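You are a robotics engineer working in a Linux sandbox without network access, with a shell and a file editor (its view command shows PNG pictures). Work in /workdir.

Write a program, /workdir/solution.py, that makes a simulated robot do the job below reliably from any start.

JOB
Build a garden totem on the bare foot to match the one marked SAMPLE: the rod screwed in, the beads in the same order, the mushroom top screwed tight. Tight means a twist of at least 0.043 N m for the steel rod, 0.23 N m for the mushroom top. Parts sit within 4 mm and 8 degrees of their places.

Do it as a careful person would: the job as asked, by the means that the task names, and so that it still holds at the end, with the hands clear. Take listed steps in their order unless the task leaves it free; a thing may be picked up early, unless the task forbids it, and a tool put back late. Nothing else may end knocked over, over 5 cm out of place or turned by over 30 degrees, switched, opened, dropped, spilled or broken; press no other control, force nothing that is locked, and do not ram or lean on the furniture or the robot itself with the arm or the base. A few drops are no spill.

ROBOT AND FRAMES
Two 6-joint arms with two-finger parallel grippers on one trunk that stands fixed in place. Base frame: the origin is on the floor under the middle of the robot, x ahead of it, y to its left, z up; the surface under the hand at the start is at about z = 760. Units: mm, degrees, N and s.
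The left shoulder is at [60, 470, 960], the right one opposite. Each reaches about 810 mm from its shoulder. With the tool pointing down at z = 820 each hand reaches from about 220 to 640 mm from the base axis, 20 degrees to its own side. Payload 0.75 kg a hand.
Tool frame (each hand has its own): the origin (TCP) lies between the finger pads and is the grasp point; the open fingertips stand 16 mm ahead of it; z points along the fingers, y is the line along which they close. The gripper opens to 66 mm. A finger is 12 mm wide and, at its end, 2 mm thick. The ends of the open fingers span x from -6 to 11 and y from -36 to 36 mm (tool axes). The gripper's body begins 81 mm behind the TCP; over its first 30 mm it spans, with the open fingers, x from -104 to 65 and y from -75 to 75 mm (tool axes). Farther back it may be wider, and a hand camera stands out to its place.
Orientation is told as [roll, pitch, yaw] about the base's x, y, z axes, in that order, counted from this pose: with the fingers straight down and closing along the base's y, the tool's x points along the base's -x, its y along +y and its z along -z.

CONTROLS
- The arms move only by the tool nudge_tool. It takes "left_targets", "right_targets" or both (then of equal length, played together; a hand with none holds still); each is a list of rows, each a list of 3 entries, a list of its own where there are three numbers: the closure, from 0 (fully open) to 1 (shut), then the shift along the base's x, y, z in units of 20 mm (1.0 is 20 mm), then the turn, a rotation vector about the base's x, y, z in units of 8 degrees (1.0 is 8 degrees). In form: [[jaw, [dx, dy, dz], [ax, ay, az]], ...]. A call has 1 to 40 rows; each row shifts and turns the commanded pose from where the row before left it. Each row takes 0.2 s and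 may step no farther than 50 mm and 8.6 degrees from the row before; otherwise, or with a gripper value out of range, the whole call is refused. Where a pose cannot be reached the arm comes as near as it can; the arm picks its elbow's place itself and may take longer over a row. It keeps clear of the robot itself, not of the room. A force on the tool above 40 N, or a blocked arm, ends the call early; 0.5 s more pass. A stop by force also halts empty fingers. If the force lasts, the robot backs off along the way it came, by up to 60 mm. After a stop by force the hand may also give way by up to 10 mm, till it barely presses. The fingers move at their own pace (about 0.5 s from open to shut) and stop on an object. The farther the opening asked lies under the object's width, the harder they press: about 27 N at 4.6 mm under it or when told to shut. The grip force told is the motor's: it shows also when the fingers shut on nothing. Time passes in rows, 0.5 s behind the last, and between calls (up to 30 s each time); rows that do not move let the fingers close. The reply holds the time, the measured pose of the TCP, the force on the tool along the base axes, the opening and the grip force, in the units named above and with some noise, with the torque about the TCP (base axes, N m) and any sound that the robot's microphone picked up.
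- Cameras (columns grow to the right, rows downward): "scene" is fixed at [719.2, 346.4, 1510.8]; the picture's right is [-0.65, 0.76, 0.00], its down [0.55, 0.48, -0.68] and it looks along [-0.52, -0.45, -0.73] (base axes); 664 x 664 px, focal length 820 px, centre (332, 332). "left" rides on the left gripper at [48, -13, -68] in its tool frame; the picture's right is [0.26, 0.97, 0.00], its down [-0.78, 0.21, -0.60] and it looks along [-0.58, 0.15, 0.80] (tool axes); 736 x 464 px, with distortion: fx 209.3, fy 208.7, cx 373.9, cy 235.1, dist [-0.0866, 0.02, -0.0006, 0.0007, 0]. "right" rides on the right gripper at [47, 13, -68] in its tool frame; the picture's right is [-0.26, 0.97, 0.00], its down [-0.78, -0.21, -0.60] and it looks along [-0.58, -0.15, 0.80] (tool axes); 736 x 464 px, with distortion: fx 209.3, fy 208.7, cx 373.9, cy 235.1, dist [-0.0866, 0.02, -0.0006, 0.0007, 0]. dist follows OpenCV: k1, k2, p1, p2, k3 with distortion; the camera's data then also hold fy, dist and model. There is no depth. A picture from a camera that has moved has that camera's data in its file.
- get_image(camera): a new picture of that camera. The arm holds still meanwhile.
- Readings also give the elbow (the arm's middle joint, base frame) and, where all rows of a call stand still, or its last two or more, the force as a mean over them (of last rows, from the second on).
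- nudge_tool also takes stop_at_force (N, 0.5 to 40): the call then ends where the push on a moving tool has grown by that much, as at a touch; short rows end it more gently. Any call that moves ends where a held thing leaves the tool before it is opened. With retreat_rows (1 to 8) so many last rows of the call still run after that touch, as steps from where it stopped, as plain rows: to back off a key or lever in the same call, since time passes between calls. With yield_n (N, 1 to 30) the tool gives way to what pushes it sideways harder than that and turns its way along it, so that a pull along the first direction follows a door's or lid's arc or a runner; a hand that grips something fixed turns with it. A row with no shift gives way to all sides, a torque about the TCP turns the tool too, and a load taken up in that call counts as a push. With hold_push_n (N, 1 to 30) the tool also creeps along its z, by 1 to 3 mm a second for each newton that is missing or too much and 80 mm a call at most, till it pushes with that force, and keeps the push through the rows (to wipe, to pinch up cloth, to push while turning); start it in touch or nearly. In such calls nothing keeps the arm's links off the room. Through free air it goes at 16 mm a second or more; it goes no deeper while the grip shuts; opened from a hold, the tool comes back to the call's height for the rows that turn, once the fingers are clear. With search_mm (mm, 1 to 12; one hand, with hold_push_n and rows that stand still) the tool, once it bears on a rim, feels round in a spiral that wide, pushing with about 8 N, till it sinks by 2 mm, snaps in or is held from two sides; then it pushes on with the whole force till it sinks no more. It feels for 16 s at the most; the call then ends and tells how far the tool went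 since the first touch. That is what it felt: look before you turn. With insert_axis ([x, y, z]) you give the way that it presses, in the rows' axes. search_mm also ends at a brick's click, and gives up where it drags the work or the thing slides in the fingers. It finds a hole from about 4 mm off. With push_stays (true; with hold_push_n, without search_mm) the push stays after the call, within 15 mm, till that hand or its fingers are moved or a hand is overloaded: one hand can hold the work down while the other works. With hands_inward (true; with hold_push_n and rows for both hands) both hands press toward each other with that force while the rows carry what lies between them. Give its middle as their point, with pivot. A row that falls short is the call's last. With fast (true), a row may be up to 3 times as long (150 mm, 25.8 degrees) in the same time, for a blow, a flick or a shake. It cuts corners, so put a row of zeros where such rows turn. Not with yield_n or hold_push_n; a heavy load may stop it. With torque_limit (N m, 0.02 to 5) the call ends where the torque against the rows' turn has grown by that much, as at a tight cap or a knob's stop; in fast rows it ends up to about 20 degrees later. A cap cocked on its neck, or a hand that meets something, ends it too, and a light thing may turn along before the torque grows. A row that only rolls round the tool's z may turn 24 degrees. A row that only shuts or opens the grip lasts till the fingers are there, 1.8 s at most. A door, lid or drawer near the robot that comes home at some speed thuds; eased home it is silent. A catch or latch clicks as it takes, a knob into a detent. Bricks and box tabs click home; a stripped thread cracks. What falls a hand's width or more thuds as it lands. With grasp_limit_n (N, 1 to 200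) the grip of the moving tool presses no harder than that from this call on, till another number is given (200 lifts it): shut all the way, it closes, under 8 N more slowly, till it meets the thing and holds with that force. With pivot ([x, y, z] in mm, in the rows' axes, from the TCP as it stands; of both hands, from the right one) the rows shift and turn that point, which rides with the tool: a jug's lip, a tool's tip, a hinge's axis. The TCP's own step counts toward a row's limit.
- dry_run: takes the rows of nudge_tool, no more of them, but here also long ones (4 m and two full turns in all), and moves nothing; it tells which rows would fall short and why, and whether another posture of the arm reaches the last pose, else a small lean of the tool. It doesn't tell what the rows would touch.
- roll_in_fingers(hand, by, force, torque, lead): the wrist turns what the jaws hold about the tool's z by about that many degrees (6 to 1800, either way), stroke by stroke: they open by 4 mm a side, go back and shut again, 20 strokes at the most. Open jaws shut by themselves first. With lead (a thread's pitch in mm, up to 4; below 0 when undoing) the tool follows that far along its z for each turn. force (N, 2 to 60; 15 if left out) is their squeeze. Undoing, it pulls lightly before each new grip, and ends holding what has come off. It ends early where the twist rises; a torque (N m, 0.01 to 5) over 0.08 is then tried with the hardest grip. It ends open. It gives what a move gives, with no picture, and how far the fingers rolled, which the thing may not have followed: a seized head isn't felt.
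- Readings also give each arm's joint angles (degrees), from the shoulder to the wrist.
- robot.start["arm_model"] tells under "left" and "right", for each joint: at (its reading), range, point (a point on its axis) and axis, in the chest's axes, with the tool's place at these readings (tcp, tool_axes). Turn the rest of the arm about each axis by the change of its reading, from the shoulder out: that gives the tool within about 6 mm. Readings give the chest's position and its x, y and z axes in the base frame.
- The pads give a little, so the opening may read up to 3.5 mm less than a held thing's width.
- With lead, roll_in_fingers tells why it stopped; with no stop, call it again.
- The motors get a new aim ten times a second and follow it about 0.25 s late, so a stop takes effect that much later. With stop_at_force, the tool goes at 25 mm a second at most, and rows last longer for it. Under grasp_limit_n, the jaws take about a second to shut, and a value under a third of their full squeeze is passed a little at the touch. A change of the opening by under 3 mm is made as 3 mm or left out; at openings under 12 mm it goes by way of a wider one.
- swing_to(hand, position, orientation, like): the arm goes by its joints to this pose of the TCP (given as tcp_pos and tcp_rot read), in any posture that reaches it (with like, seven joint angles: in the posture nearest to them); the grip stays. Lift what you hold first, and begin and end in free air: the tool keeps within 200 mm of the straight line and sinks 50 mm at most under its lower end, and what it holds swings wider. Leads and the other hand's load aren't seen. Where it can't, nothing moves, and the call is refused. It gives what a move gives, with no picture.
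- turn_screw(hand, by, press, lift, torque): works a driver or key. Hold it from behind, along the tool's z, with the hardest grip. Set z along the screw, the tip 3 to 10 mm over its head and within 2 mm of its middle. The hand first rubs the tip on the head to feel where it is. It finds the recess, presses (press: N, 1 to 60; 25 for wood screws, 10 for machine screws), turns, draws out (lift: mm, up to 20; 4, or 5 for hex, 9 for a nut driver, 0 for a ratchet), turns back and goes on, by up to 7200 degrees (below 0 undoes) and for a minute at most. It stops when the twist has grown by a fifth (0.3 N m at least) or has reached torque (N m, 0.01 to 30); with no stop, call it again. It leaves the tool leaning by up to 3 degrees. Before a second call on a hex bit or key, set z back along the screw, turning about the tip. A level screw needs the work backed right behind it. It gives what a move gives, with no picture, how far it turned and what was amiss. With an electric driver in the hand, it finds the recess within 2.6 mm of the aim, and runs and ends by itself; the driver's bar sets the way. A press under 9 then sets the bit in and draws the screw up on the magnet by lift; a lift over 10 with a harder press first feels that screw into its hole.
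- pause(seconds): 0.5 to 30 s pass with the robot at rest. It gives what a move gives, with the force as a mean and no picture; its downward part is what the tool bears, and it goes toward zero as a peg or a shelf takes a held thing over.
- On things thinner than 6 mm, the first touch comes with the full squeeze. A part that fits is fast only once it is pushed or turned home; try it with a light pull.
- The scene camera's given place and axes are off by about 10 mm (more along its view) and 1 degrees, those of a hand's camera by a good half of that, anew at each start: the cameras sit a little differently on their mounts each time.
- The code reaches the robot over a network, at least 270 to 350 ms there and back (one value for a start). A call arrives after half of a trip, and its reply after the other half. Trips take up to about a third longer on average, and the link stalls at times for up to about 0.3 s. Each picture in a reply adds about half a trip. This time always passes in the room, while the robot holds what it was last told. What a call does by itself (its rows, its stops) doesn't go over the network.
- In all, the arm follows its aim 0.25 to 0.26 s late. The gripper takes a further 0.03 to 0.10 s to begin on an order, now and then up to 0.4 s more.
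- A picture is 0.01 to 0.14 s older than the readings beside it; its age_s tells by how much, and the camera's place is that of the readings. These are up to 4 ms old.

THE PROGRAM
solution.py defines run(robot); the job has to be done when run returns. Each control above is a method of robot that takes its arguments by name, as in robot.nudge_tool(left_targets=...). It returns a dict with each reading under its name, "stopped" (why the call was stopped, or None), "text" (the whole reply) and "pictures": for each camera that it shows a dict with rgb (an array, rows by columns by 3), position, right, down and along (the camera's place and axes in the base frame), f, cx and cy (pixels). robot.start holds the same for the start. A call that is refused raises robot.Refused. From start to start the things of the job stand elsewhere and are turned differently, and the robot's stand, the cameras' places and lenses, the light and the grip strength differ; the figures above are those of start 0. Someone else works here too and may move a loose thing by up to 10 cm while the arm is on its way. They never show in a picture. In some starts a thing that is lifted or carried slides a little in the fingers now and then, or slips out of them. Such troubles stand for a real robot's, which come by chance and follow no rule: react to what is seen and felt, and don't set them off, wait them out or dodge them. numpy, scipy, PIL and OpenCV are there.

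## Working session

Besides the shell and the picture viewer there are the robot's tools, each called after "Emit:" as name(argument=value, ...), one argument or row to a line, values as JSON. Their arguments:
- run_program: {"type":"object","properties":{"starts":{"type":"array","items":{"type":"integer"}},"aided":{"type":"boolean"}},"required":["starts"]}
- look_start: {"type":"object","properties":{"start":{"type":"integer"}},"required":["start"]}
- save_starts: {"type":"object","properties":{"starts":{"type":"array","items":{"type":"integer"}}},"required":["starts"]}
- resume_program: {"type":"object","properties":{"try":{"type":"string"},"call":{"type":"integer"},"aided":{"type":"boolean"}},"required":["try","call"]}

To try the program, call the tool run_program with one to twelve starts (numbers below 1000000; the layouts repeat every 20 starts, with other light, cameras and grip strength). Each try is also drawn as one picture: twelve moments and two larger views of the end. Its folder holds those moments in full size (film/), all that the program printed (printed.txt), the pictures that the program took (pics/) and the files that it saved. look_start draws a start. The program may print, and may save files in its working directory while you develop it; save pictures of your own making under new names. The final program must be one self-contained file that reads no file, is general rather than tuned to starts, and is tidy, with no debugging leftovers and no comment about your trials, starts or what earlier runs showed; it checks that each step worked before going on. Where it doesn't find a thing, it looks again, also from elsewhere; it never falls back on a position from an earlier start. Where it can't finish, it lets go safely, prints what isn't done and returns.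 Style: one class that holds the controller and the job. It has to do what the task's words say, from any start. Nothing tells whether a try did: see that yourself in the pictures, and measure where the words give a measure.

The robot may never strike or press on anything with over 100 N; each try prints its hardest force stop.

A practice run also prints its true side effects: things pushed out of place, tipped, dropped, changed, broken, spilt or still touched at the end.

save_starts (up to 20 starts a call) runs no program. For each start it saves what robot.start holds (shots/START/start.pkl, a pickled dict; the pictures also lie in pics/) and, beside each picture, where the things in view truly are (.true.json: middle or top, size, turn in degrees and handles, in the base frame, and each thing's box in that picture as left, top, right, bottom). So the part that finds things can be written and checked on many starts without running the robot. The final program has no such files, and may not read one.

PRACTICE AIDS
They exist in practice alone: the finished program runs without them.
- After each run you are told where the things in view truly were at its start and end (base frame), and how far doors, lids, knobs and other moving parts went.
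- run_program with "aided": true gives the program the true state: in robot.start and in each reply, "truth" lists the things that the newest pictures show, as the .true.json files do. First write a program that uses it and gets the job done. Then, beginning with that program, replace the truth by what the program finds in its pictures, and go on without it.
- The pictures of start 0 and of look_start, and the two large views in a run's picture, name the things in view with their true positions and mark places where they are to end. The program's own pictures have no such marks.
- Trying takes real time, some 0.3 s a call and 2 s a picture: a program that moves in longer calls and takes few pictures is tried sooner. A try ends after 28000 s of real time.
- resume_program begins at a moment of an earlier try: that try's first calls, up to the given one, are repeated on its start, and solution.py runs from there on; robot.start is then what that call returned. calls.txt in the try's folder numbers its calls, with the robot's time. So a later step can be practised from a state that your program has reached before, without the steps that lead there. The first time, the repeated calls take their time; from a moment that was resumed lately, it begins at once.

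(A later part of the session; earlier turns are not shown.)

Emit:
run_program(
  starts=[0,2,4,10,12,7,13,15],
  aided=true,
)

```text
start 0: the program ran to its end; ended at 454 s after 191 calls; force stops 0; side effects: none; picture: runs/031_start0/film.png
truly, at the start (base frame, mm): blue bead middle [305.0, -56.0, 785.0], turned 60.0 degrees; yellow bead middle [306.0, -153.0, 778.0], turned -118.0 degrees; green bead middle [484.0, -146.0, 788.0], turned -23.0 degrees; pink bead middle [304.0, 231.0, 768.0], turned 177.0 degrees; purple bead middle [450.0, 66.0, 783.0], turned -89.0 degrees; steel rod middle [415.0, -135.0, 842.0], turned -90.0 degrees; mushroom top middle [369.0, 152.0, 790.0], turned -52.0 degrees; sample totem middle [457.0, -235.0, 866.0], turned -90.0 degrees; bare totem foot middle [425.0, -50.0, 785.0], turned -90.0 degrees; totem board middle [395.0, -50.0, 780.0], turned -90.0 degrees; phone middle [659.0, 183.0, 765.0], turned -126.0 degrees
truly, at the end (base frame, mm): blue bead middle [305.0, -56.0, 785.0], turned 60.0 degrees; yellow bead middle [306.0, -153.0, 778.0], turned -118.0 degrees; green bead middle [484.0, -146.0, 788.0], turned -23.0 degrees; pink bead middle [304.0, 231.0, 768.0], turned 177.0 degrees; purple bead middle [450.0, 66.0, 783.0], turned -89.0 degrees; steel rod middle [574.0, -23.0, 764.0], turned -148.0 degrees; mushroom top middle [369.0, 152.0, 790.0], turned -52.0 degrees; sample totem middle [457.0, -235.0, 866.0], turned -90.0 degrees
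20 Trouble: test drop
54 Trouble: the steel rod isn't found
88 Trouble: the steel rod isn't found
122 Trouble: the steel rod isn't found
156 Trouble: the steel rod isn't found
190 Trouble: the steel rod isn't found

start 2: the program ran to its end; ended at 392 s after 178 calls; force stops 0; side effects: none; picture: runs/031_start2/film.png
truly, at the start (base frame, mm): blue bead middle [262.0, 85.0, 785.0], turned 23.0 degrees; yellow bead middle [254.0, 208.0, 778.0], turned 34.0 degrees; green bead middle [256.0, -92.0, 788.0], turned -90.0 degrees; pink bead middle [348.0, 326.0, 778.0], turned 165.0 degrees; purple bead middle [413.0, 9.0, 783.0], turned -170.0 degrees; steel rod middle [365.0, 15.0, 842.0], turned -90.0 degrees; mushroom top middle [453.0, 183.0, 790.0], turned 75.0 degrees; sample totem middle [407.0, -85.0, 866.0], turned -90.0 degrees; bare totem foot middle [375.0, 100.0, 785.0], turned -90.0 degrees; totem board middle [345.0, 100.0, 780.0], turned -90.0 degrees
truly, at the end (base frame, mm): blue bead middle [262.0, 85.0, 785.0], turned 23.0 degrees; yellow bead middle [254.0, 208.0, 778.0], turned 34.0 degrees; green bead middle [256.0, -92.0, 788.0], turned -90.0 degrees; pink bead middle [348.0, 326.0, 778.0], turned 165.0 degrees; purple bead middle [413.0, 9.0, 783.0], turned -170.0 degrees; steel rod middle [376.0, 99.0, 862.0], turned -42.0 degrees; mushroom top middle [453.0, 183.0, 790.0], turned 75.0 degrees; dusty tile middle [555.0, -550.0, 763.0], turned -104.0 degrees
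21 Trouble: test drop

start 4: the program ran to its end; ended at 963 s after 330 calls; force stops 0; side effects: none; picture: runs/031_start4/film.png
truly, at the start (base frame, mm): blue bead middle [380.0, -115.0, 785.0], turned -90.0 degrees; yellow bead middle [547.0, 184.0, 778.0], turned -47.0 degrees; green bead middle [317.0, 58.0, 780.0], turned 138.0 degrees; pink bead middle [384.0, 275.0, 768.0], turned -115.0 degrees; purple bead middle [374.0, -44.0, 783.0], turned 72.0 degrees; steel rod middle [465.0, -85.0, 842.0], turned -90.0 degrees; mushroom top middle [396.0, 98.0, 790.0], turned -19.0 degrees; sample totem middle [507.0, -185.0, 866.0], turned -90.0 degrees; totem board middle [445.0, 0.0, 780.0], turned -90.0 degrees; bare totem foot middle [475.0, 0.0, 785.0], turned -90.0 degrees
truly, at the end (base frame, mm): blue bead middle [380.0, -115.0, 785.0], turned -90.0 degrees; yellow bead middle [547.0, 184.0, 778.0], turned -47.0 degrees; green bead middle [317.0, 58.0, 780.0], turned 138.0 degrees; pink bead middle [384.0, 275.0, 768.0], turned -115.0 degrees; purple bead middle [374.0, -44.0, 783.0], turned 72.0 degrees; steel rod middle [545.0, -52.0, 786.0], turned -135.0 degrees; mushroom top middle [396.0, 98.0, 790.0], turned -19.0 degrees
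20 Trouble: test drop
75 Trouble: the steel rod doesn't keep still
135 Trouble: the steel rod doesn't keep still
207 Trouble: the steel rod doesn't keep still
267 Trouble: the steel rod doesn't keep still
329 Trouble: the steel rod doesn't keep still

start 10: the program ran to its end; ended at 169 s after 79 calls; force stops 0; side effects: none; picture: runs/031_start10/film.png
truly, at the start (base frame, mm): blue bead middle [306.0, -134.0, 785.0], turned 2.0 degrees; yellow bead middle [425.0, 201.0, 773.0], turned 107.0 degrees; green bead middle [470.0, -150.0, 788.0], turned -137.0 degrees; pink bead middle [267.0, 134.0, 773.0], turned 167.0 degrees; purple bead middle [416.0, 123.0, 783.0], turned -10.0 degrees; steel rod middle [415.0, -135.0, 842.0], turned -90.0 degrees; mushroom top middle [298.0, -27.0, 790.0], turned -89.0 degrees; sample totem middle [457.0, -235.0, 866.0], turned -90.0 degrees; bare totem foot middle [425.0, -50.0, 785.0], turned -90.0 degrees; totem board middle [395.0, -50.0, 780.0], turned -90.0 degrees; phone middle [659.0, 183.0, 765.0], turned -126.0 degrees
truly, at the end (base frame, mm): blue bead middle [306.0, -134.0, 785.0], turned 2.0 degrees; yellow bead middle [425.0, 201.0, 773.0], turned 107.0 degrees; green bead middle [470.0, -150.0, 788.0], turned -137.0 degrees; pink bead middle [267.0, 134.0, 773.0], turned 167.0 degrees; purple bead middle [416.0, 123.0, 783.0], turned -10.0 degrees; steel rod middle [407.0, -172.0, 796.0], turned -56.0 degrees; mushroom top middle [298.0, -27.0, 790.0], turned -89.0 degrees; sample totem middle [457.0, -235.0, 866.0], turned -90.0 degrees
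22 Trouble: test drop
62 Trouble: the steel rod can't be reached
66 Trouble: the steel rod can't be reached
70 Trouble: the steel rod can't be reached
74 Trouble: the steel rod can't be reached
78 Trouble: the steel rod can't be reached

start 12: the program ran to its end; ended at 581 s after 200 calls; force stops 0; side effects: none; picture: runs/031_start12/film.png
truly, at the start (base frame, mm): blue bead middle [323.0, 215.0, 782.0], turned 130.0 degrees; yellow bead middle [344.0, 96.0, 778.0], turned 158.0 degrees; green bead middle [351.0, -105.0, 788.0], turned -94.0 degrees; pink bead middle [558.0, 347.0, 774.0], turned -3.0 degrees; purple bead middle [430.0, -81.0, 783.0], turned -153.0 degrees; steel rod middle [465.0, 15.0, 842.0], turned -90.0 degrees; mushroom top middle [518.0, 209.0, 790.0], turned 74.0 degrees; sample totem middle [507.0, -85.0, 866.0], turned -90.0 degrees; totem board middle [445.0, 100.0, 780.0], turned -90.0 degrees; bare totem foot middle [475.0, 100.0, 785.0], turned -90.0 degrees
truly, at the end (base frame, mm): blue bead middle [309.0, 223.0, 775.0], turned 111.0 degrees; yellow bead middle [344.0, 96.0, 778.0], turned 158.0 degrees; green bead middle [351.0, -105.0, 788.0], turned -94.0 degrees; pink bead middle [558.0, 347.0, 774.0], turned -3.0 degrees; purple bead middle [430.0, -81.0, 783.0], turned -153.0 degrees; steel rod middle [397.0, 153.0, 789.0], turned -138.0 degrees; mushroom top middle [518.0, 209.0, 790.0], turned 74.0 degrees
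22 Trouble: test drop
64 Trouble: the steel rod doesn't keep still
98 Trouble: the steel rod doesn't keep still
133 Trouble: the steel rod doesn't keep still
169 Trouble: the steel rod doesn't keep still
199 Trouble: the steel rod doesn't keep still

start 7: the program ran to its end; ended at 86 s after 47 calls; force stops 0; side effects: totem rod is still touched; picture: runs/031_start7/film.png
truly, at the start (base frame, mm): blue bead middle [402.0, -65.0, 785.0], turned -94.0 degrees; yellow bead middle [555.0, 155.0, 778.0], turned -90.0 degrees; green bead middle [416.0, 46.0, 788.0], turned -88.0 degrees; pink bead middle [550.0, 341.0, 768.0], turned 26.0 degrees; purple bead middle [399.0, 156.0, 783.0], turned -176.0 degrees; steel rod middle [515.0, -35.0, 842.0], turned -90.0 degrees; mushroom top middle [475.0, 146.0, 790.0], turned -84.0 degrees; sample totem middle [557.0, -135.0, 866.0], turned -90.0 degrees; totem board middle [495.0, 50.0, 780.0], turned -90.0 degrees; bare totem foot middle [525.0, 50.0, 785.0], turned -90.0 degrees
truly, at the end (base frame, mm): blue bead middle [402.0, -65.0, 785.0], turned -94.0 degrees; yellow bead middle [555.0, 155.0, 778.0], turned -90.0 degrees; green bead middle [416.0, 46.0, 788.0], turned -88.0 degrees; pink bead middle [550.0, 341.0, 768.0], turned 26.0 degrees; purple bead middle [399.0, 156.0, 783.0], turned -176.0 degrees; steel rod middle [443.0, -75.0, 1154.0], turned 174.0 degrees; mushroom top middle [475.0, 146.0, 790.0], turned -84.0 degrees; sample totem middle [557.0, -135.0, 866.0], turned -90.0 degrees; bare totem foot middle [525.0, 50.0, 785.0], turned -90.0 degrees; totem board middle [495.0, 50.0, 780.0], turned -90.0 degrees
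20 Trouble: test drop
38 Trouble: there is no room to put the steel rod down
39 Trouble: there is no room to put the steel rod down
40 Trouble: there is no room to put the steel rod down
41 Trouble: there is no room to put the steel rod down
42 Trouble: there is no room to put the steel rod down
42 Trouble: there is no room to put the steel rod down
43 Trouble: there is no room to put the steel rod down
44 Trouble: there is no room to put the steel rod down
45 Trouble: there is no room to put the steel rod down
46 Trouble: there is no room to put the steel rod down
47 Trouble: there is no room to put the steel rod down

start 13: the program ran to its end; ended at 543 s after 209 calls; force stops 0; side effects: none; picture: runs/031_start13/film.png
truly, at the start (base frame, mm): blue bead middle [520.0, -38.0, 785.0], turned 10.0 degrees; yellow bead middle [451.0, 125.0, 768.0], turned 1.0 degrees; green bead middle [511.0, -130.0, 788.0], turned 46.0 degrees; pink bead middle [417.0, -93.0, 776.0], turned 42.0 degrees; purple bead middle [584.0, -288.0, 773.0], turned 37.0 degrees; steel rod middle [672.0, -155.0, 842.0], turned -45.0 degrees; mushroom top middle [346.0, 50.0, 780.0], turned -104.0 degrees; bare totem foot middle [619.0, -88.0, 785.0], turned -45.0 degrees; totem board middle [598.0, -109.0, 780.0], turned -45.0 degrees; phone middle [619.0, 242.0, 765.0], turned -81.0 degrees
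truly, at the end (base frame, mm): blue bead middle [520.0, -38.0, 785.0], turned 10.0 degrees; yellow bead middle [451.0, 125.0, 768.0], turned 1.0 degrees; green bead middle [511.0, -130.0, 788.0], turned 46.0 degrees; pink bead middle [417.0, -93.0, 776.0], turned 42.0 degrees; purple bead middle [584.0, -288.0, 773.0], turned 37.0 degrees; steel rod middle [638.0, -111.0, 872.0], turned -35.0 degrees; mushroom top middle [346.0, 50.0, 780.0], turned -104.0 degrees
20 Trouble: test drop
72 Trouble: the steel rod isn't found
106 Trouble: the steel rod isn't found
140 Trouble: the steel rod isn't found
174 Trouble: the steel rod isn't found
208 Trouble: the steel rod isn't found

start 15: the program ran to its end; ended at 76 s after 43 calls; force stops 0; side effects: none; picture: runs/031_start15/film.png
truly, at the start (base frame, mm): blue bead middle [270.0, -115.0, 781.0], turned 17.0 degrees; yellow bead middle [418.0, 150.0, 778.0], turned 135.0 degrees; green bead middle [477.0, -33.0, 788.0], turned -153.0 degrees; pink bead middle [465.0, 260.0, 778.0], turned 30.0 degrees; purple bead middle [498.0, 128.0, 783.0], turned 85.0 degrees; steel rod middle [415.0, -35.0, 842.0], turned -90.0 degrees; mushroom top middle [309.0, 10.0, 790.0], turned -51.0 degrees; sample totem middle [457.0, -135.0, 866.0], turned -90.0 degrees; bare totem foot middle [425.0, 50.0, 785.0], turned -90.0 degrees; totem board middle [395.0, 50.0, 780.0], turned -90.0 degrees; phone middle [659.0, 283.0, 765.0], turned -126.0 degrees; painted plate middle [699.0, -18.0, 771.0], turned -90.0 degrees
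truly, at the end (base frame, mm): blue bead middle [270.0, -115.0, 781.0], turned 17.0 degrees; yellow bead middle [418.0, 150.0, 778.0], turned 135.0 degrees; green bead middle [477.0, -33.0, 788.0], turned -153.0 degrees; pink bead middle [465.0, 260.0, 778.0], turned 30.0 degrees; purple bead middle [498.0, 128.0, 783.0], turned 85.0 degrees; steel rod middle [433.0, -23.0, 791.0], turned -26.0 degrees; mushroom top middle [309.0, 10.0, 790.0], turned -51.0 degrees
22 Trouble: test drop
26 Trouble: the steel rod can't be reached
30 Trouble: the steel rod can't be reached
34 Trouble: the steel rod can't be reached
38 Trouble: the steel rod can't be reached
42 Trouble: the steel rod can't be reached
```

```bash
cd /workdir/src; ls; wc -l a_head.py b_cam.py c_parts.py d_room.py e_job.py; cat a_head.py
```

```text
a_head.py
b_cam.py
c_parts.py
carveV.pkl
d_room.py
dev.py
e_job.py
ed.py
mk.py
o1.txt
o2.txt
p1.py
p2.py
p3.py
p4.py
p5.py
sol.py
st.py
state.py
sumup.sh
sviews.pkl
t0.py
t1.py
t10.py
t11.py
t12.py
t13.py
t14.py
t15.py
t16.py
t17.py
t18.py
t19.py
t2.py
t20.py
t21.py
t22.py
t23.py
t24.py
t25.py
t26.py
t27.py
t28.py
t29.py
t3.py
t30.py
t31.py
t32.py
t33.py
t34.py
t35.py
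t4.py
t40.py
t41.py
t42.py
t43.py
t44.py
t5.py
t6.py
t7.py
t8.py
t9.py
u.py
views.pkl
x1.py
  211 a_head.py
  349 b_cam.py
  344 c_parts.py
  159 d_room.py
  675 e_job.py
 1738 total
"""Builds the garden totem: the rod screwed in, the beads as on the sample, the top screwed tight.

Lengths are in mm and angles in radians. Things are placed in the board's frame: its origin lies on
the board under the middle of the foot's cleats, z points up and the sample stands toward -y.
"""
import itertools
from types import SimpleNamespace as Record

import cv2
import numpy as np
from scipy.spatial import ConvexHull
from scipy.spatial.transform import Rotation

DEG = np.pi / 180
X, Y, Z = np.eye(3)
FLAT = X + Y

# The arms: two links and a wrist whose three axes meet.
SHOULDER = {"left": np.array([60.0, 470, 960]), "right": np.array([60.0, -470, 960])}
UPPER_ARM, ELBOW_BEND, FOREARM, HAND, LONGEST_SPAN = 305.9, 11.25 * DEG, 300.0, 200.0, 595.0
JOINT_MIN = np.array([-110, -60, 31, -160, 14, -168]) * DEG
JOINT_MAX = np.array([110, 68.5, 150, 160, 120, 168]) * DEG
JOINT_JERK = np.array([0.08, 0.1, 0.15, 0.18, 0.18, 0.2]) * DEG  # scatter of a stop, by friction
DOWN = np.diag([-1.0, 1.0, -1.0])
FULL_OPENING, FULL_GRIP = 66.0, 200.0
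GRIP_POINT = np.array([2.0, 0, 7])  # where the pads hold best, in the tool's frame
TURNING_POINT = GRIP_POINT * Z
BACKWARD = -Z - 0.1 * X  # in the tool's frame, toward the upper end of a held part

# The board and what is fixed on it.
BOARD_LEVEL, BOARD_THICKNESS = 770.0, 10.0
BOARD_MIN, BOARD_MAX = np.array([-140.0, -235]), np.array([80.0, 235])
HOLDER, SAMPLE = np.array([-10.0, -85, 0]), np.array([32.0, -185, 0])
FOOT_HEIGHT, SAMPLE_HEIGHT = 30.0, 192.0
ROD_LENGTH, ROD_LEAD_IN, ROD_THREAD = 144.0, 3.0, 7.0
TOP_LEAD_IN, TOP_THREAD = 7.0, 5.0
ROD_TIP = FOOT_HEIGHT + ROD_LENGTH - ROD_LEAD_IN - ROD_THREAD
PITCH = 1.25
ROD_TWIST, TOP_TWIST = 0.043, 0.23

# Colours of upward faces against the grey of the foot, and the shade on upright faces.
PAINT = {"paper": (1.13, 0.99, 0.79), "wood": (1.13, 0.91, 0.65), "label": (1.3, 1.32, 1.35),
         "stone": (1, 1, 1), "brown": (0.85, 0.66, 0.54), "hole": (0.35, 0.35, 0.35), None: (1, 1, 1)}
SHADE = np.array([0.58, 0.54, 0.46])
TONE_SPREAD = np.array([0.35, 0.2, 0.08])


# Geometry

def unit(v):
    return v / np.maximum(np.linalg.norm(v, axis=-1, keepdims=True), 1e-9)


def turn(vector):
    return Rotation.from_rotvec(vector).as_matrix()


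def turn_vector(matrix):
    return Rotation.from_matrix(matrix).as_rotvec()


def about_y(angle):
    c, s = np.cos(angle), np.sin(angle)
    return np.array([[c, 0, s], [0, 1, 0], [-s, 0, c]])


def about_z(angle):
    c, s = np.cos(angle), np.sin(angle)
    return np.array([[c, -s, 0], [s, c, 0], [0, 0, 1]])


def heading(v):
    return np.arctan2(v[..., 1], v[..., 0])


def wrap(angle):
    return (angle + np.pi) % (2 * np.pi) - np.pi


def tilt_to(axis):
    """The shortest turn that takes z onto the axis."""
    way = heading(axis)
    return about_z(way) @ about_y(np.arccos(np.clip(axis[2], -1, 1))) @ about_z(-way)


def leaning(azimuth, lean):
    """Tool axes with the fingers down, leaning toward the azimuth, the camera's side underneath."""
    return about_z(azimuth) @ about_y(-lean) @ DOWN


def circle(count):
    angle = np.arange(count) * 2 * np.pi / count
    return np.stack([np.cos(angle), np.sin(angle), 0 * angle], 1)


def box(xs, ys, zs):
    return np.array(list(itertools.product(xs, ys, zs)), float)


def lathe(profile, count=36):
    """Corners of a turned shape whose profile is given as (radius, height) pairs."""
    widen = 2 / (1 + np.cos(np.pi / count))
    return np.concatenate([circle(count) * radius * widen + Z * z for radius, z in profile])


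def posed(points, pose):
    return pose.place + points @ pose.axes.T


def upright_at(place):
    return Record(place=place, axes=np.eye(3))


def tilt_between(a, b):
    return np.arccos(np.clip(a @ b, -1, 1))


def over_board(points, margin=0.0):
    return ((points[..., :2] > BOARD_MIN - margin) & (points[..., :2] < BOARD_MAX + margin)).all(-1)


# Kinematics

def forward(hand, q):
    """Tool position, tool axes and Jacobian in the base frame."""
    waist = about_z(q[0])
    forearm = waist @ about_y(q[1] + q[2])
    rolled = forearm @ about_z(q[3])
    axes = rolled @ about_y(q[4]) @ about_z(q[5])
    elbow = SHOULDER[hand] + UPPER_ARM * (waist @ about_y(q[1] + ELBOW_BEND))[:, 2]
    wrist = elbow + FOREARM * forearm[:, 2]
    tcp = wrist + HAND * axes[:, 2]
    hinges = np.array([Z, waist[:, 1], waist[:, 1], forearm[:, 2], rolled[:, 1], axes[:, 2]])
    levers = tcp - np.array([SHOULDER[hand], SHOULDER[hand], elbow, wrist, wrist, wrist])
    return tcp, axes, np.c_[np.cross(hinges, levers), hinges].T


def inverse(hand, tcp, axes):
    """Joint angles with the elbow up; out of reach, the arm is stretched toward the pose."""
    wrist = tcp - HAND * axes[:, 2] - SHOULDER[hand]
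    out, span = np.hypot(*wrist[:2]), np.linalg.norm(wrist)
    cosine = (UPPER_ARM ** 2 + span ** 2 - FOREARM ** 2) / (2 * UPPER_ARM * span)
    upper = np.arctan2(out, wrist[2]) - np.arccos(np.clip(cosine, -1, 1))
    fore = np.arctan2(out - UPPER_ARM * np.sin(upper), wrist[2] - UPPER_ARM * np.cos(upper))
    rest = (about_z(heading(wrist)) @ about_y(fore)).T @ axes
    return np.array([heading(wrist), upper - ELBOW_BEND, fore - upper + ELBOW_BEND, heading(rest[:, 2]),
                     np.arccos(np.clip(rest[2, 2], -1, 1)), np.arctan2(rest[2, 1], -rest[2, 0])])


def true_pose(hand, model, q):
    """The tool's pose in the board's frame. The model holds six joint offsets and the board's place and turn."""
    tcp, axes, _ = forward(hand, q + model[:6])
    board = about_z(model[9])
    return Record(place=(tcp - model[6:9]) @ board, axes=board.T @ axes)


def joints_for(arm, place, axes):
    board = about_z(arm.model[9])
    return inverse(arm.hand, arm.model[6:9] + board @ place, board @ axes) - arm.model[:6]


def in_range(q, slack=0.0):
    return bool(((q > JOINT_MIN - slack) & (q < JOINT_MAX + slack)).all())


def shoulder_of(arm):
    return (SHOULDER[arm.hand] - arm.model[6:9]) @ about_z(arm.model[9])


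def within_reach(arm, place, axes):
    """The place, drawn level toward the shoulder as far as the arm's length asks."""
    wrist = place - HAND * axes[:, 2] - shoulder_of(arm)
    excess = np.hypot(*wrist[:2]) - np.sqrt(max(LONGEST_SPAN ** 2 - wrist[2] ** 2, 0))
    return place - unit(wrist * FLAT) * max(excess, 0)


def dead_band(q):
    """How far each joint's command lies from its angle at rest: the middle (sag) and half the width."""
    fore = FOREARM * np.sin(q[1] + q[2])
    out = UPPER_ARM * np.sin(q[1] + ELBOW_BEND) + fore
    return (np.array([0, -0.00256 * out, -0.0015 * fore, 0, -0.1, 0]) * DEG,
            np.array([0.14, 0.1 + 0.00157 * out, 0.45, 0.15, 0.2, 0.2]) * DEG)


def fewest_joints(jacobian, miss):
    """The joint step that takes out a miss best, given that each joint that moves stops a little off."""
    choices = []
    for used in itertools.product((0, 1), repeat=6):
        columns = jacobian * used
        step = np.linalg.solve(columns.T @ columns + 30 * np.eye(6), columns.T @ miss)
        step = np.sign(step) * used * np.maximum(np.abs(step), 1.5 * JOINT_JERK)
        choices.append((((miss - jacobian @ step) ** 2).sum() + ((columns * JOINT_JERK) ** 2).sum(), step))
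    return min(choices, key=lambda choice: choice[0])[1]


def read_pose(reply, hand):
    axes = Rotation.from_euler("xyz", reply[hand + "_tcp_rot"], degrees=True).as_matrix() @ DOWN
    return np.array(reply[hand + "_tcp_pos"], float), axes


def read_joints(reply, hand):
    """The six joint angles, sharpened by the finer reading of the tool's pose."""
    side = -1 if hand == "left" else 1
    q = np.radians(reply[hand + "_joint angles"])[[0, 1, 3, 4, 5, 6]] * [side, 1, 1, side, 1, side]
    tcp, axes = read_pose(reply, hand)
    place, frame, jacobian = forward(hand, q)
    weighted = jacobian.T * np.repeat([1 / 150 ** 2, 1], 3)
    miss = np.r_[tcp - place, turn_vector(axes @ frame.T)]
    return q + np.linalg.solve(weighted @ jacobian + np.eye(6), weighted @ miss)
```

```bash
cd /workdir/src; sed -n 1,420p e_job.py
```

```text
# The controller and the job

MODEL_DOUBT = np.r_[np.array([1, 0.7, 0.7, 2, 1.5, 3.5]) * DEG, 25, 25, 1.5, 6 * DEG]
MODEL_DRIFT = np.r_[np.array([0.15, 0.15, 0.2, 0.6, 0.4, 0.6]) * DEG, 0.3, 0.3, 0, 0.05 * DEG]
MOUNT_DOUBT, FOOT_PLAY = np.repeat([0.3, 0.002], 3), np.array([0.7, 0.7, 0.02])
PARKING = {"left": np.array([280.0, 470, 1100]), "right": np.array([280.0, -470, 1100])}
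SEARCH_SPOTS = [(-60, 130), (-60, -130), (40, 0), (-140, 0), (40, 260), (-120, 280), (60, -130), (-120, -280),
                (160, 130), (160, -100), (0, -320), (0, 400)]
BEST_LEAN, PLACING_LEANS, SETTING_LEANS = 25 * DEG, (-22 * DEG, 48 * DEG), (-46 * DEG, 60 * DEG)
GRASP_LEANS = np.array([-150, -135, -120, -105, -90, -75, -60, -40, -20, -10, 0, 10, 18, 25, 32, 40, 47,
                        60, 75, 90, 105, 120, 135, 150, 165, 180]) * DEG
BOARD_SEEN = 0.33


class TotemBuilder:
    """Steers both arms by what their cameras see of the board, and builds the totem with them."""

    def __init__(self, robot):
        self.robot, self.reply = robot, robot.start
        self.arms = [Record(hand=hand, model=np.r_[np.zeros(8), BOARD_LEVEL, 0], doubt=np.diag(MODEL_DOUBT ** 2),
                            mount=relative(make_view(robot.start["pictures"][hand]), *read_pose(robot.start, hand)),
                            seen=read_joints(robot.start, hand), command=None, trim=np.zeros(6),
                            opening=FULL_OPENING, white=None, part=None, held=None, parked=False)
                     for hand in SHOULDER]
        self.foot, self.poses = np.zeros(3), {ROD.name: IN_HOLDER}
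        self.last_spots, self.order, self.built = {}, [], []

    # Moving

    def joints(self, arm):
        return read_joints(self.reply, arm.hand)

    def tool(self, arm):
        return true_pose(arm.hand, arm.model, self.joints(arm))

    def reading(self, arm, name):
        return np.array(self.reply[arm.hand + "_" + name], float)

    def anchor(self, arm):
        """Sets the arm's command to where the arm is, so that the command is known."""
        if arm.command is None:
            q = self.joints(arm)
            command = q + dead_band(q)[0]
            place, axes, _ = forward(arm.hand, command)
            angles = Rotation.from_matrix(axes @ DOWN).as_euler("xyz", degrees=True)
            self.reply = self.robot.swing_to(hand=arm.hand, position=place.tolist(), orientation=angles.tolist(),
                                             like=self.reading(arm, "joint angles").tolist())
            arm.command = command

    def nudge(self, arm, steps, **options):
        jaw = float(np.clip(1 - arm.opening / FULL_OPENING, 0, 1))
        rows = [[jaw, (shift / 20).tolist(), (vector / (8 * DEG)).tolist()] for shift, vector in steps]
        for first in range(0, len(rows), 40):
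            self.reply = self.robot.nudge_tool(**{arm.hand + "_targets": rows[first:first + 40]}, **options)
            cause = self.reply["stopped"]
            if cause:
                arm.command = None
                if arm.part or not ("left the tool" in cause or "torque" in cause):
                    raise RuntimeError(cause)
                return

    def send(self, arm, commands, fast=False, **options):
        """Plays joint commands as rows of tool steps."""
        poses, steps = [forward(arm.hand, q) for q in [arm.command] + commands], []
        for (place, axes, _), (next_place, next_axes, _) in zip(poses, poses[1:]):
            shift, vector = next_place - place, turn_vector(next_axes @ axes.T)
            count = 1 + int(max(np.linalg.norm(shift) / 48, np.linalg.norm(vector) / ((25 if fast else 8.4) * DEG)))
            steps += [(shift / count, vector / count)] * count
        arm.command = commands[-1]
        self.nudge(arm, steps + [np.zeros((2, 3))], fast=fast, **options)

    def steer(self, arm, route, free=True, **options):
        """Leads the joints along a route, allowing for their sag and friction; a free move refines that."""
        self.anchor(arm)
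        q = self.joints(arm)
        middle, half = dead_band(q)
        side, run, commands = np.clip((arm.command - q - middle) / half, -1, 1), np.zeros(6), []
        for step in np.diff([q] + route, axis=0):
            q = q + step
            side, run = np.clip(side + step / (0.04 * DEG), -1, 1), np.where(step * run >= 0, run + step, step)
            middle, half = dead_band(q)
            commands.append(q + middle + side * (half + arm.trim))
        self.send(arm, commands, **options)
        if free and arm.command is not None:
            if np.linalg.norm(forward(arm.hand, q)[0] - self.reading(arm, "tcp_pos")) > 12:
                arm.command = None
                raise RuntimeError("the " + arm.hand + " arm doesn't get where it should")
            short = (q - self.joints(arm)) * (np.abs(run) > DEG)
            short /= max(1, np.abs(short).max() / (0.4 * DEG))
            arm.command = arm.command - 0.45 * short
            arm.trim = np.clip(arm.trim + 0.12 * short * np.sign(run), -0.2 * DEG, 0.3 * DEG)

    def slide(self, arm, place, axes, step=25.0, free=True):
        self.steer(arm, line_between(arm, self.tool(arm), place, axes, step), free)

    def travel(self, arm, place, axes):
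        """Goes to a pose over everything on the table, with the other arm out of the way."""
        for other in self.arms:
            if other is not arm:
                self.park(other)
        arm.parked = False
        self.steer(arm, route_between(arm, self.maps(), self.load_points(arm), self.tool(arm), place, axes))

    def park(self, arm):
        if not arm.parked:
            goal = true_pose(arm.hand, arm.model, inverse(arm.hand, PARKING[arm.hand], DOWN))
            self.steer(arm, route_between(arm, self.maps(), self.load_points(arm), self.tool(arm), **vars(goal)))
            arm.parked = True

    def settle(self, arm, place, axes, point=GRIP_POINT, leeway=0.8, tries=5):
        """Takes out what a move has left over at a point of the tool, with as few joints as will do."""
        scale = 1 / np.array([leeway, leeway, 2, 1.2 * DEG, 1.2 * DEG, 2 * DEG])
        last_way, last_q = np.zeros(6), self.joints(arm)
        for _ in range(tries):
            self.anchor(arm)
            q, tool = self.joints(arm), self.tool(arm)
            miss = scale * np.r_[place + axes @ point - posed(point, tool), turn_vector(axes @ tool.axes.T)]
            if np.linalg.norm(miss) < 1.2:
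                return
            shifts, turns = about_z(-arm.model[9]) @ forward(arm.hand, q + arm.model[:6])[2].reshape(2, 3, 6)
            step = fewest_joints(np.r_[shifts + np.cross(turns.T, axes @ point).T, turns] * scale[:, None], miss)
            if not step.any():
                return
            way, (middle, half) = np.sign(step), dead_band(q)
            command = np.where(way == 0, (arm.command + q + middle) / 2, q + step + middle + way * (half + arm.trim))
            stuck = (way != 0) & (way == last_way) & (np.abs(q - last_q) < 0.06 * DEG)
            last_way, last_q = way, q
            self.send(arm, [np.where(stuck, way * np.maximum(way * command, way * arm.command + JOINT_JERK), command)])

    def sink(self, arm, place, axes, depths):
        """Goes down from a pose to one depth after the other, till something holds the tool back."""
        for depth in depths:
            self.slide(arm, place - Z * depth, axes, free=False)
            short = self.tool(arm).place[2] - place[2] + depth
            if short > 6 or (short > 4 and self.reading(arm, "wrist_force")[2] > 12):
                return

    def set_jaws(self, arm, opening, force=FULL_GRIP):
        arm.opening = opening
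        self.nudge(arm, [np.zeros((2, 3))], grasp_limit_n=force)

    def grips(self, arm, part):
        return max(2 * part.radius - 7, 2) < self.reading(arm, "grip_width") < 2 * part.radius + 2.5

    def maps(self, *without):
        return height_maps([posed(PARTS[name].bulk, pose) for name, pose in self.poses.items() if name not in without])

    def load_points(self, arm):
        points = gripper_points(self.reading(arm, "grip_width"))
        return np.r_[points, posed(arm.part.bulk, arm.held)] if arm.part else points

    # Looking

    def photograph(self, arm):
        return make_view(self.robot.get_image(camera=arm.hand)["pictures"][arm.hand])

    def carried(self, arm):
        """The corners of the fingers and of what they hold, in the board's frame."""
        bodies = list(finger_corners(self.reading(arm, "grip_width"), -45.0))
        bodies += [posed(arm.part.bulk, arm.held)] if arm.part else []
        return [posed(corners, self.tool(arm)) for corners in bodies]

    def align(self, arm, view, model, doubt, rough):
        """The arm's model, its doubt and the view as a fit of the board corrects them, with the fit's quality."""
        def seen_with(model):
            tool = true_pose(arm.hand, model, self.joints(arm))
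            return placed(view, posed(arm.mount.eye, tool), tool.axes @ arm.mount.axes)

        expected, probes = seen_with(model), [seen_with(model + step) for step in np.eye(10) * 1e-4]
        white = measure_white(expected)
        view.white = expected.white = arm.white if white is None else white
        if view.white is None:
            return Record(quality=0.0)
        effect = np.stack([np.r_[probe.eye - expected.eye, turn_vector(probe.axes @ expected.axes.T)] / 1e-4
                           for probe in probes], 1)
        view_doubt, prior = effect @ doubt @ effect.T + np.diag(MOUNT_DOUBT ** 2), np.diag(np.r_[[0] * 6, FOOT_PLAY ** 2])
        prior[:6, :6] = view_doubt
        hiding = self.carried(arm) + [posed(PARTS[name].bulk, pose) for name, pose in self.poses.items()]
        solids = BOARD + [solid(corners, edged=False) for corners in hiding]
        state, covariance, quality = fit_board(expected, solids, search_board(expected)[0] if rough else np.zeros(6), prior)
        gain = doubt @ effect.T @ np.linalg.inv(view_doubt)
        return Record(model=model + gain @ state[:6], doubt=doubt - gain @ (view_doubt - covariance[:6, :6]) @ gain.T,
                      view=shifted(expected, state), foot=state[6:] * FLAT, quality=quality)

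    def lock_on(self, arm, view, boards):
        """Tries rough poses of the board on a view and adopts the best, if the board truly shows there."""
        doubt = np.diag(MODEL_DOUBT ** 2)
        fits = [self.align(arm, view, np.r_[np.zeros(6), board], doubt, True) for board in boards]
        fit = max(fits, key=lambda fit: fit.quality)
        if fit.quality < BOARD_SEEN:
            return False
        fit = self.align(arm, view, fit.model, doubt, False)
        arm.model, arm.doubt, arm.white, arm.seen = fit.model, fit.doubt, fit.view.white, self.joints(arm)
        self.note_parts(arm, fit.view)
        return True

    def look(self, arm):
        """Takes a picture, corrects the arm's model by it and notes where the loose parts lie."""
        view, q = self.photograph(arm), self.joints(arm)
        doubt = arm.doubt + np.diag(MODEL_DRIFT * min(1, 0.15 + 2 * np.abs(q - arm.seen).max())) ** 2
        fit = self.align(arm, view, arm.model, doubt, False)
        if fit.quality < BOARD_SEEN:
            other = self.align(arm, view, arm.model, doubt + np.diag(MODEL_DOUBT ** 2) / 4, True)
            fit = other if other.quality > max(BOARD_SEEN, fit.quality + 0.1) else fit
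        arm.model, arm.doubt, arm.white, arm.seen, self.foot = fit.model, fit.doubt, fit.view.white, q, fit.foot
        fit.view.quality = fit.quality
        self.note_parts(arm, fit.view)
        return fit.view

    def note_parts(self, arm, view):
        sort_colours(view)
        view.found, view.carried = {}, self.carried(arm)
        for name, part in PARTS.items():
            if name not in self.built and part is not arm.part:
                pose = find_loose(view, part, self.poses.get(name), self.maps)
                if pose:
                    self.poses[name] = view.found[name] = pose

    def find_board(self):
        """Lets each arm's camera find the board, from one place after another."""
        lost, known = list(self.arms), []
        for out, aside, lean in ((400, 190, 10), (470, 190, 25), (330, 260, 0), (450, 330, 20)):
            for arm in lost:
                side = np.sign(SHOULDER[arm.hand][1])
                goal = inverse(arm.hand, np.array([out, side * aside, 1100]), leaning(-side * 30 * DEG, lean * DEG))
                self.steer(arm, list(np.linspace(self.joints(arm), goal, 10)[1:]))
            views = {arm.hand: self.photograph(arm) for arm in lost}
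            for arm in lost:
                arm.mount.rgb = np.maximum(arm.mount.rgb, views[arm.hand].rgb)  # only the fingers stay dark
                arm.mount = find_mount(arm.mount, self.reading(arm, "grip_width"))
            for arm in lost * 2:
                view = views[arm.hand]
                if arm.white is None and self.lock_on(arm, view, known or guess_board_poses(view, 3)):
                    known = [arm.model[6:]]
            lost = [arm for arm in lost if arm.white is None]
            if not lost:
                return
        raise RuntimeError("the board isn't found")

    def view_spot(self, spot, distance, lean, aside=0.0):
        """Looks at a spot from about this distance and lean, with the arm that does so best."""
        maps, choices = self.maps(), []
        for arm in self.arms:
            points = self.load_points(arm)
            for swing, more, farther in itertools.product(np.arange(-60, 61, 20) * DEG, (0, 0.2, 0.4), (0, 60, 130)):
                axes = leaning(heading(spot - shoulder_of(arm)) + aside + swing, lean + more)
                place = spot - axes @ (arm.mount.eye + (distance + farther) * unit(Z - 0.25 * X))
                ease = ease_of(arm, maps, points, [place, place - 30 * Z], axes)
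                if ease is not None:
                    choices.append((ease - abs(swing) / 2 - more - farther / 200 - 0.3 * arm.parked, arm, place, axes))
        if not choices:
            return None
        _, arm, place, axes = max(choices, key=lambda choice: choice[0])
        self.travel(arm, place, axes)
        return self.look(arm)

    def read_sample(self):
        for aside in (0, 0.6, -0.6):
            view = self.view_spot(SAMPLE + 95 * Z, 230, 40 * DEG, aside)
            self.order = view and read_order(view, SAMPLE)
            if self.order:
                return
        raise RuntimeError("the sample's beads can't be made out")

    def find(self, part):
        """Where a part lies; if that isn't known, looks for it from one place after another."""
        near = [self.last_spots[part.name][:2]] if part.name in self.last_spots else []
        for spot in near + SEARCH_SPOTS:
            if part.name in self.poses:
                break
            self.view_spot(np.r_[spot, 0.0], 300, 5 * DEG)
        if part.name not in self.poses:
            raise RuntimeError("the " + part.name + " isn't found")
        return self.poses[part.name]

    def forget(self, part):
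        self.last_spots[part.name] = self.poses.pop(part.name).place

    def look_at_foot(self, arm):
        view = self.look(arm)
        if view.quality < BOARD_SEEN:
            raise RuntimeError("the foot doesn't show where it should")
        return view

    def check_hold(self, arm):
        """Looks how the part sits in the fingers; True if it sits as was thought."""
        view, held = placed(self.look_at_foot(arm), arm.mount.eye, arm.mount.axes), arm.held
        arm.held = find_held(view, arm.part, held, self.reading(arm, "grip_width"))
        return arm.held is held

    # Planning

    def seat(self, part):
        """The height of a part's middle on the finished totem."""
        if part is ROD:
            return ROD_TIP - ROD_LENGTH / 2
        if part is TOP:
            return ROD_TIP - TOP_LEAD_IN - TOP_THREAD + part.height / 2
        below = itertools.takewhile(lambda bead: bead is not part, self.order)
        return FOOT_HEIGHT + sum(bead.height for bead in below) + part.height / 2

    def plan_placing(self, arm, part, held, maps):
        """The best tool axes that hold a part upright over the foot, with their ease; None if there are none."""
        lean, upright = upright_grip(part, held)
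        if not PLACING_LEANS[0] <= lean <= PLACING_LEANS[1]:
            return None
        seat, points, choices = self.seat(part), gripper_points(opening_for(part)), []
        lowest = seat if part is ROD or part is TOP else release_height(part, held, upright, seat)
        for swing in np.arange(-105, 106, 15) * DEG:
            axes = about_z(heading(-shoulder_of(arm)) + swing) @ upright
            places = [Z * height - axes @ held.place for height in (lowest, part.entry + part.height / 2 + 20)]
            ease = ease_of(arm, maps, points, places, axes)
            if ease is not None:
                choices.append(Record(axes=axes, ease=ease - (lowest - seat) / 100))
        return max(choices, key=lambda choice: choice.ease, default=None)

    def plan_grasp(self, part, pose):
        """The best way to take a part; one that needs no second grasp, if there is one."""
        maps, totem_maps = self.maps(part.name), self.maps(part.name, *self.built)
        frame, holds = tilt_to(axis_near(part, pose, Z)), []
        for arm, lean in itertools.product(self.arms, GRASP_LEANS):
            held = Record(place=GRIP_POINT - part.grip_level * leaning(0, lean)[2], axes=leaning(0, lean).T)
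            placing, lean = self.plan_placing(arm, part, held, totem_maps), upright_grip(part, held)[0]
            worth = placing.ease if placing else -1 - 3 * abs(lean - np.clip(lean, *SETTING_LEANS))
            if lean > part.least_lean:
                holds.append((arm, held.axes.T, worth - abs(lean - BEST_LEAN) / 3 - 0.1 * arm.parked))
        for count, opening in ((72, opening_for(part)), (360, 2 * part.radius + 7)):
            points, choices = gripper_points(opening), []
            for (arm, hold, worth), way in itertools.product(holds, circle(count)):
                axes = frame @ about_z(heading(way)) @ hold
                grasp = axes[2, 2] < -np.cos(61 * DEG) and abs(axes[2, 1]) < 0.45 and grasp_with(part, pose, axes, maps)
                if grasp:
                    grasp.aloft = within_reach(arm, grasp.place + 140 * (-axes[:, 2] if pose is IN_HOLDER else Z), axes)
                    places = [grasp.place, grasp.place + 25 * grasp.way, grasp.aloft]
                    grasp.arm, grasp.opening, grasp.ease = arm, opening, ease_of(arm, maps, points, places, axes)
                    if grasp.ease is not None:
                        choices.append((worth + grasp.ease - abs(axes[2, 1]) / 2 - grasp.lack / 50, grasp))
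            best = max(choices, key=lambda choice: choice[0], default=(0, None))[1]
            if best and best.ease > 0:
                break
        if not best:
            raise RuntimeError("the " + part.name + " can't be reached")
        return best

    def plan_strokes(self, part):
        """The arm, and its tool axes in clockwise order, for the widest stroke about the totem's axis."""
        maps, points, choices = self.maps(*self.built), gripper_points(opening_for(part)), []
        spot = Z * (self.seat(part) + part.turning_level + 3)
        for arm, lean in itertools.product(self.arms, np.array([0, 14, 22, 30, 38, 46]) * DEG):
            def free(axes):
                q = joints_for(arm, spot - axes @ TURNING_POINT, axes)
                return in_range(q, -5 * DEG) and headroom(maps[8], arm_points(arm, q, points)).min() > 5

            swings = np.arange(56, -57, -8) if lean else np.arange(120, -121, -20)
            sweep = [leaning(heading(-shoulder_of(arm)) + swing * DEG, lean) for swing in swings]
            for run in [list(run) for passable, run in itertools.groupby(sweep, free) if passable]:
                angle = (len(run) - 1) * (swings[0] - swings[1]) * DEG
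                choices.append(Record(arm=arm, sweep=run, angle=angle, fast=not lean, worth=angle - lean / 2))
        plan = max(choices, key=lambda choice: choice.worth, default=None)
        if not plan or plan.angle < 20 * DEG:
            raise RuntimeError("there is no room to turn the " + part.name)
        return plan

    # Handling the parts

    def approach(self, part):
        """Brings the open fingers round a part, looking on the way; None if it doesn't lie as was thought."""
        pose = self.find(part)
        grasp = self.plan_grasp(part, pose)
        arm = grasp.arm
        self.set_jaws(arm, grasp.opening)
        if grasp.ease < 0.3 or pose is IN_HOLDER:
            self.travel(arm, grasp.aloft, grasp.axes)
            self.look(arm)
            self.slide(arm, grasp.place + 65 * grasp.way, grasp.axes, 12)
        else:
            self.travel(arm, within_reach(arm, grasp.place + 65 * grasp.way, grasp.axes), grasp.axes)
        for height in (25, 0, None):
            view = self.look(arm)
            seen = view.found.get(part.name)
            if not seen and height != 25 and (part is ROD or colour_share(view, part, pose) > 0.8):
                seen = pose
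            if not seen:
                self.forget(part)
                return None
            before, after = axis_near(part, pose, Z), axis_near(part, seen, axis_near(part, pose, Z))
            if np.linalg.norm(seen.place - pose.place) > (12 if height == 25 else 5) or tilt_between(before, after) > 0.2:
                return None
            pose, grasp = seen, grasp_with(part, seen, turn(np.cross(before, after)) @ grasp.axes, self.maps(part.name))
            if not grasp:
                return None
            if height is not None:
                self.slide(arm, grasp.place + height * grasp.way, grasp.axes, 12)
            if height != 25:
                self.settle(arm, grasp.place, grasp.axes, leeway=1.0)
        grasp.arm = arm
        return grasp

    def pick_up(self, part):
        grasp = next(filter(None, (self.approach(part) for _ in range(6))), None)
        if not grasp:
            raise RuntimeError("the " + part.name + " doesn't keep still")
        arm = grasp.arm
        if part is ROD and grasp.lack:  # a lying rod is so thin that the fingertips have to reach the ground
            self.sink(arm, grasp.place, grasp.axes, (1.5, 3))
        self.set_jaws(arm, 0)
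        if not self.grips(arm, part):
            raise RuntimeError("the grasp missed the " + part.name)
        self.forget(part)
        arm.part, arm.held = part, pinched(grasp.pose, self.tool(arm))
        self.slide(arm, grasp.place + (20 + part.hover) * grasp.way, grasp.axes, 10, free=False)
        return arm

    def let_go(self, arm, clear_at):
        """Opens the fingers where they are and lifts them to this height."""
        part, tool = arm.part, self.tool(arm)
        self.poses[part.name] = Record(place=posed(arm.held.place, tool), axes=tool.axes @ arm.held.axes)
        arm.part = None
        self.set_jaws(arm, opening_for(part))
        self.slide(arm, tool.place * FLAT + Z * clear_at, tool.axes, 15)
```

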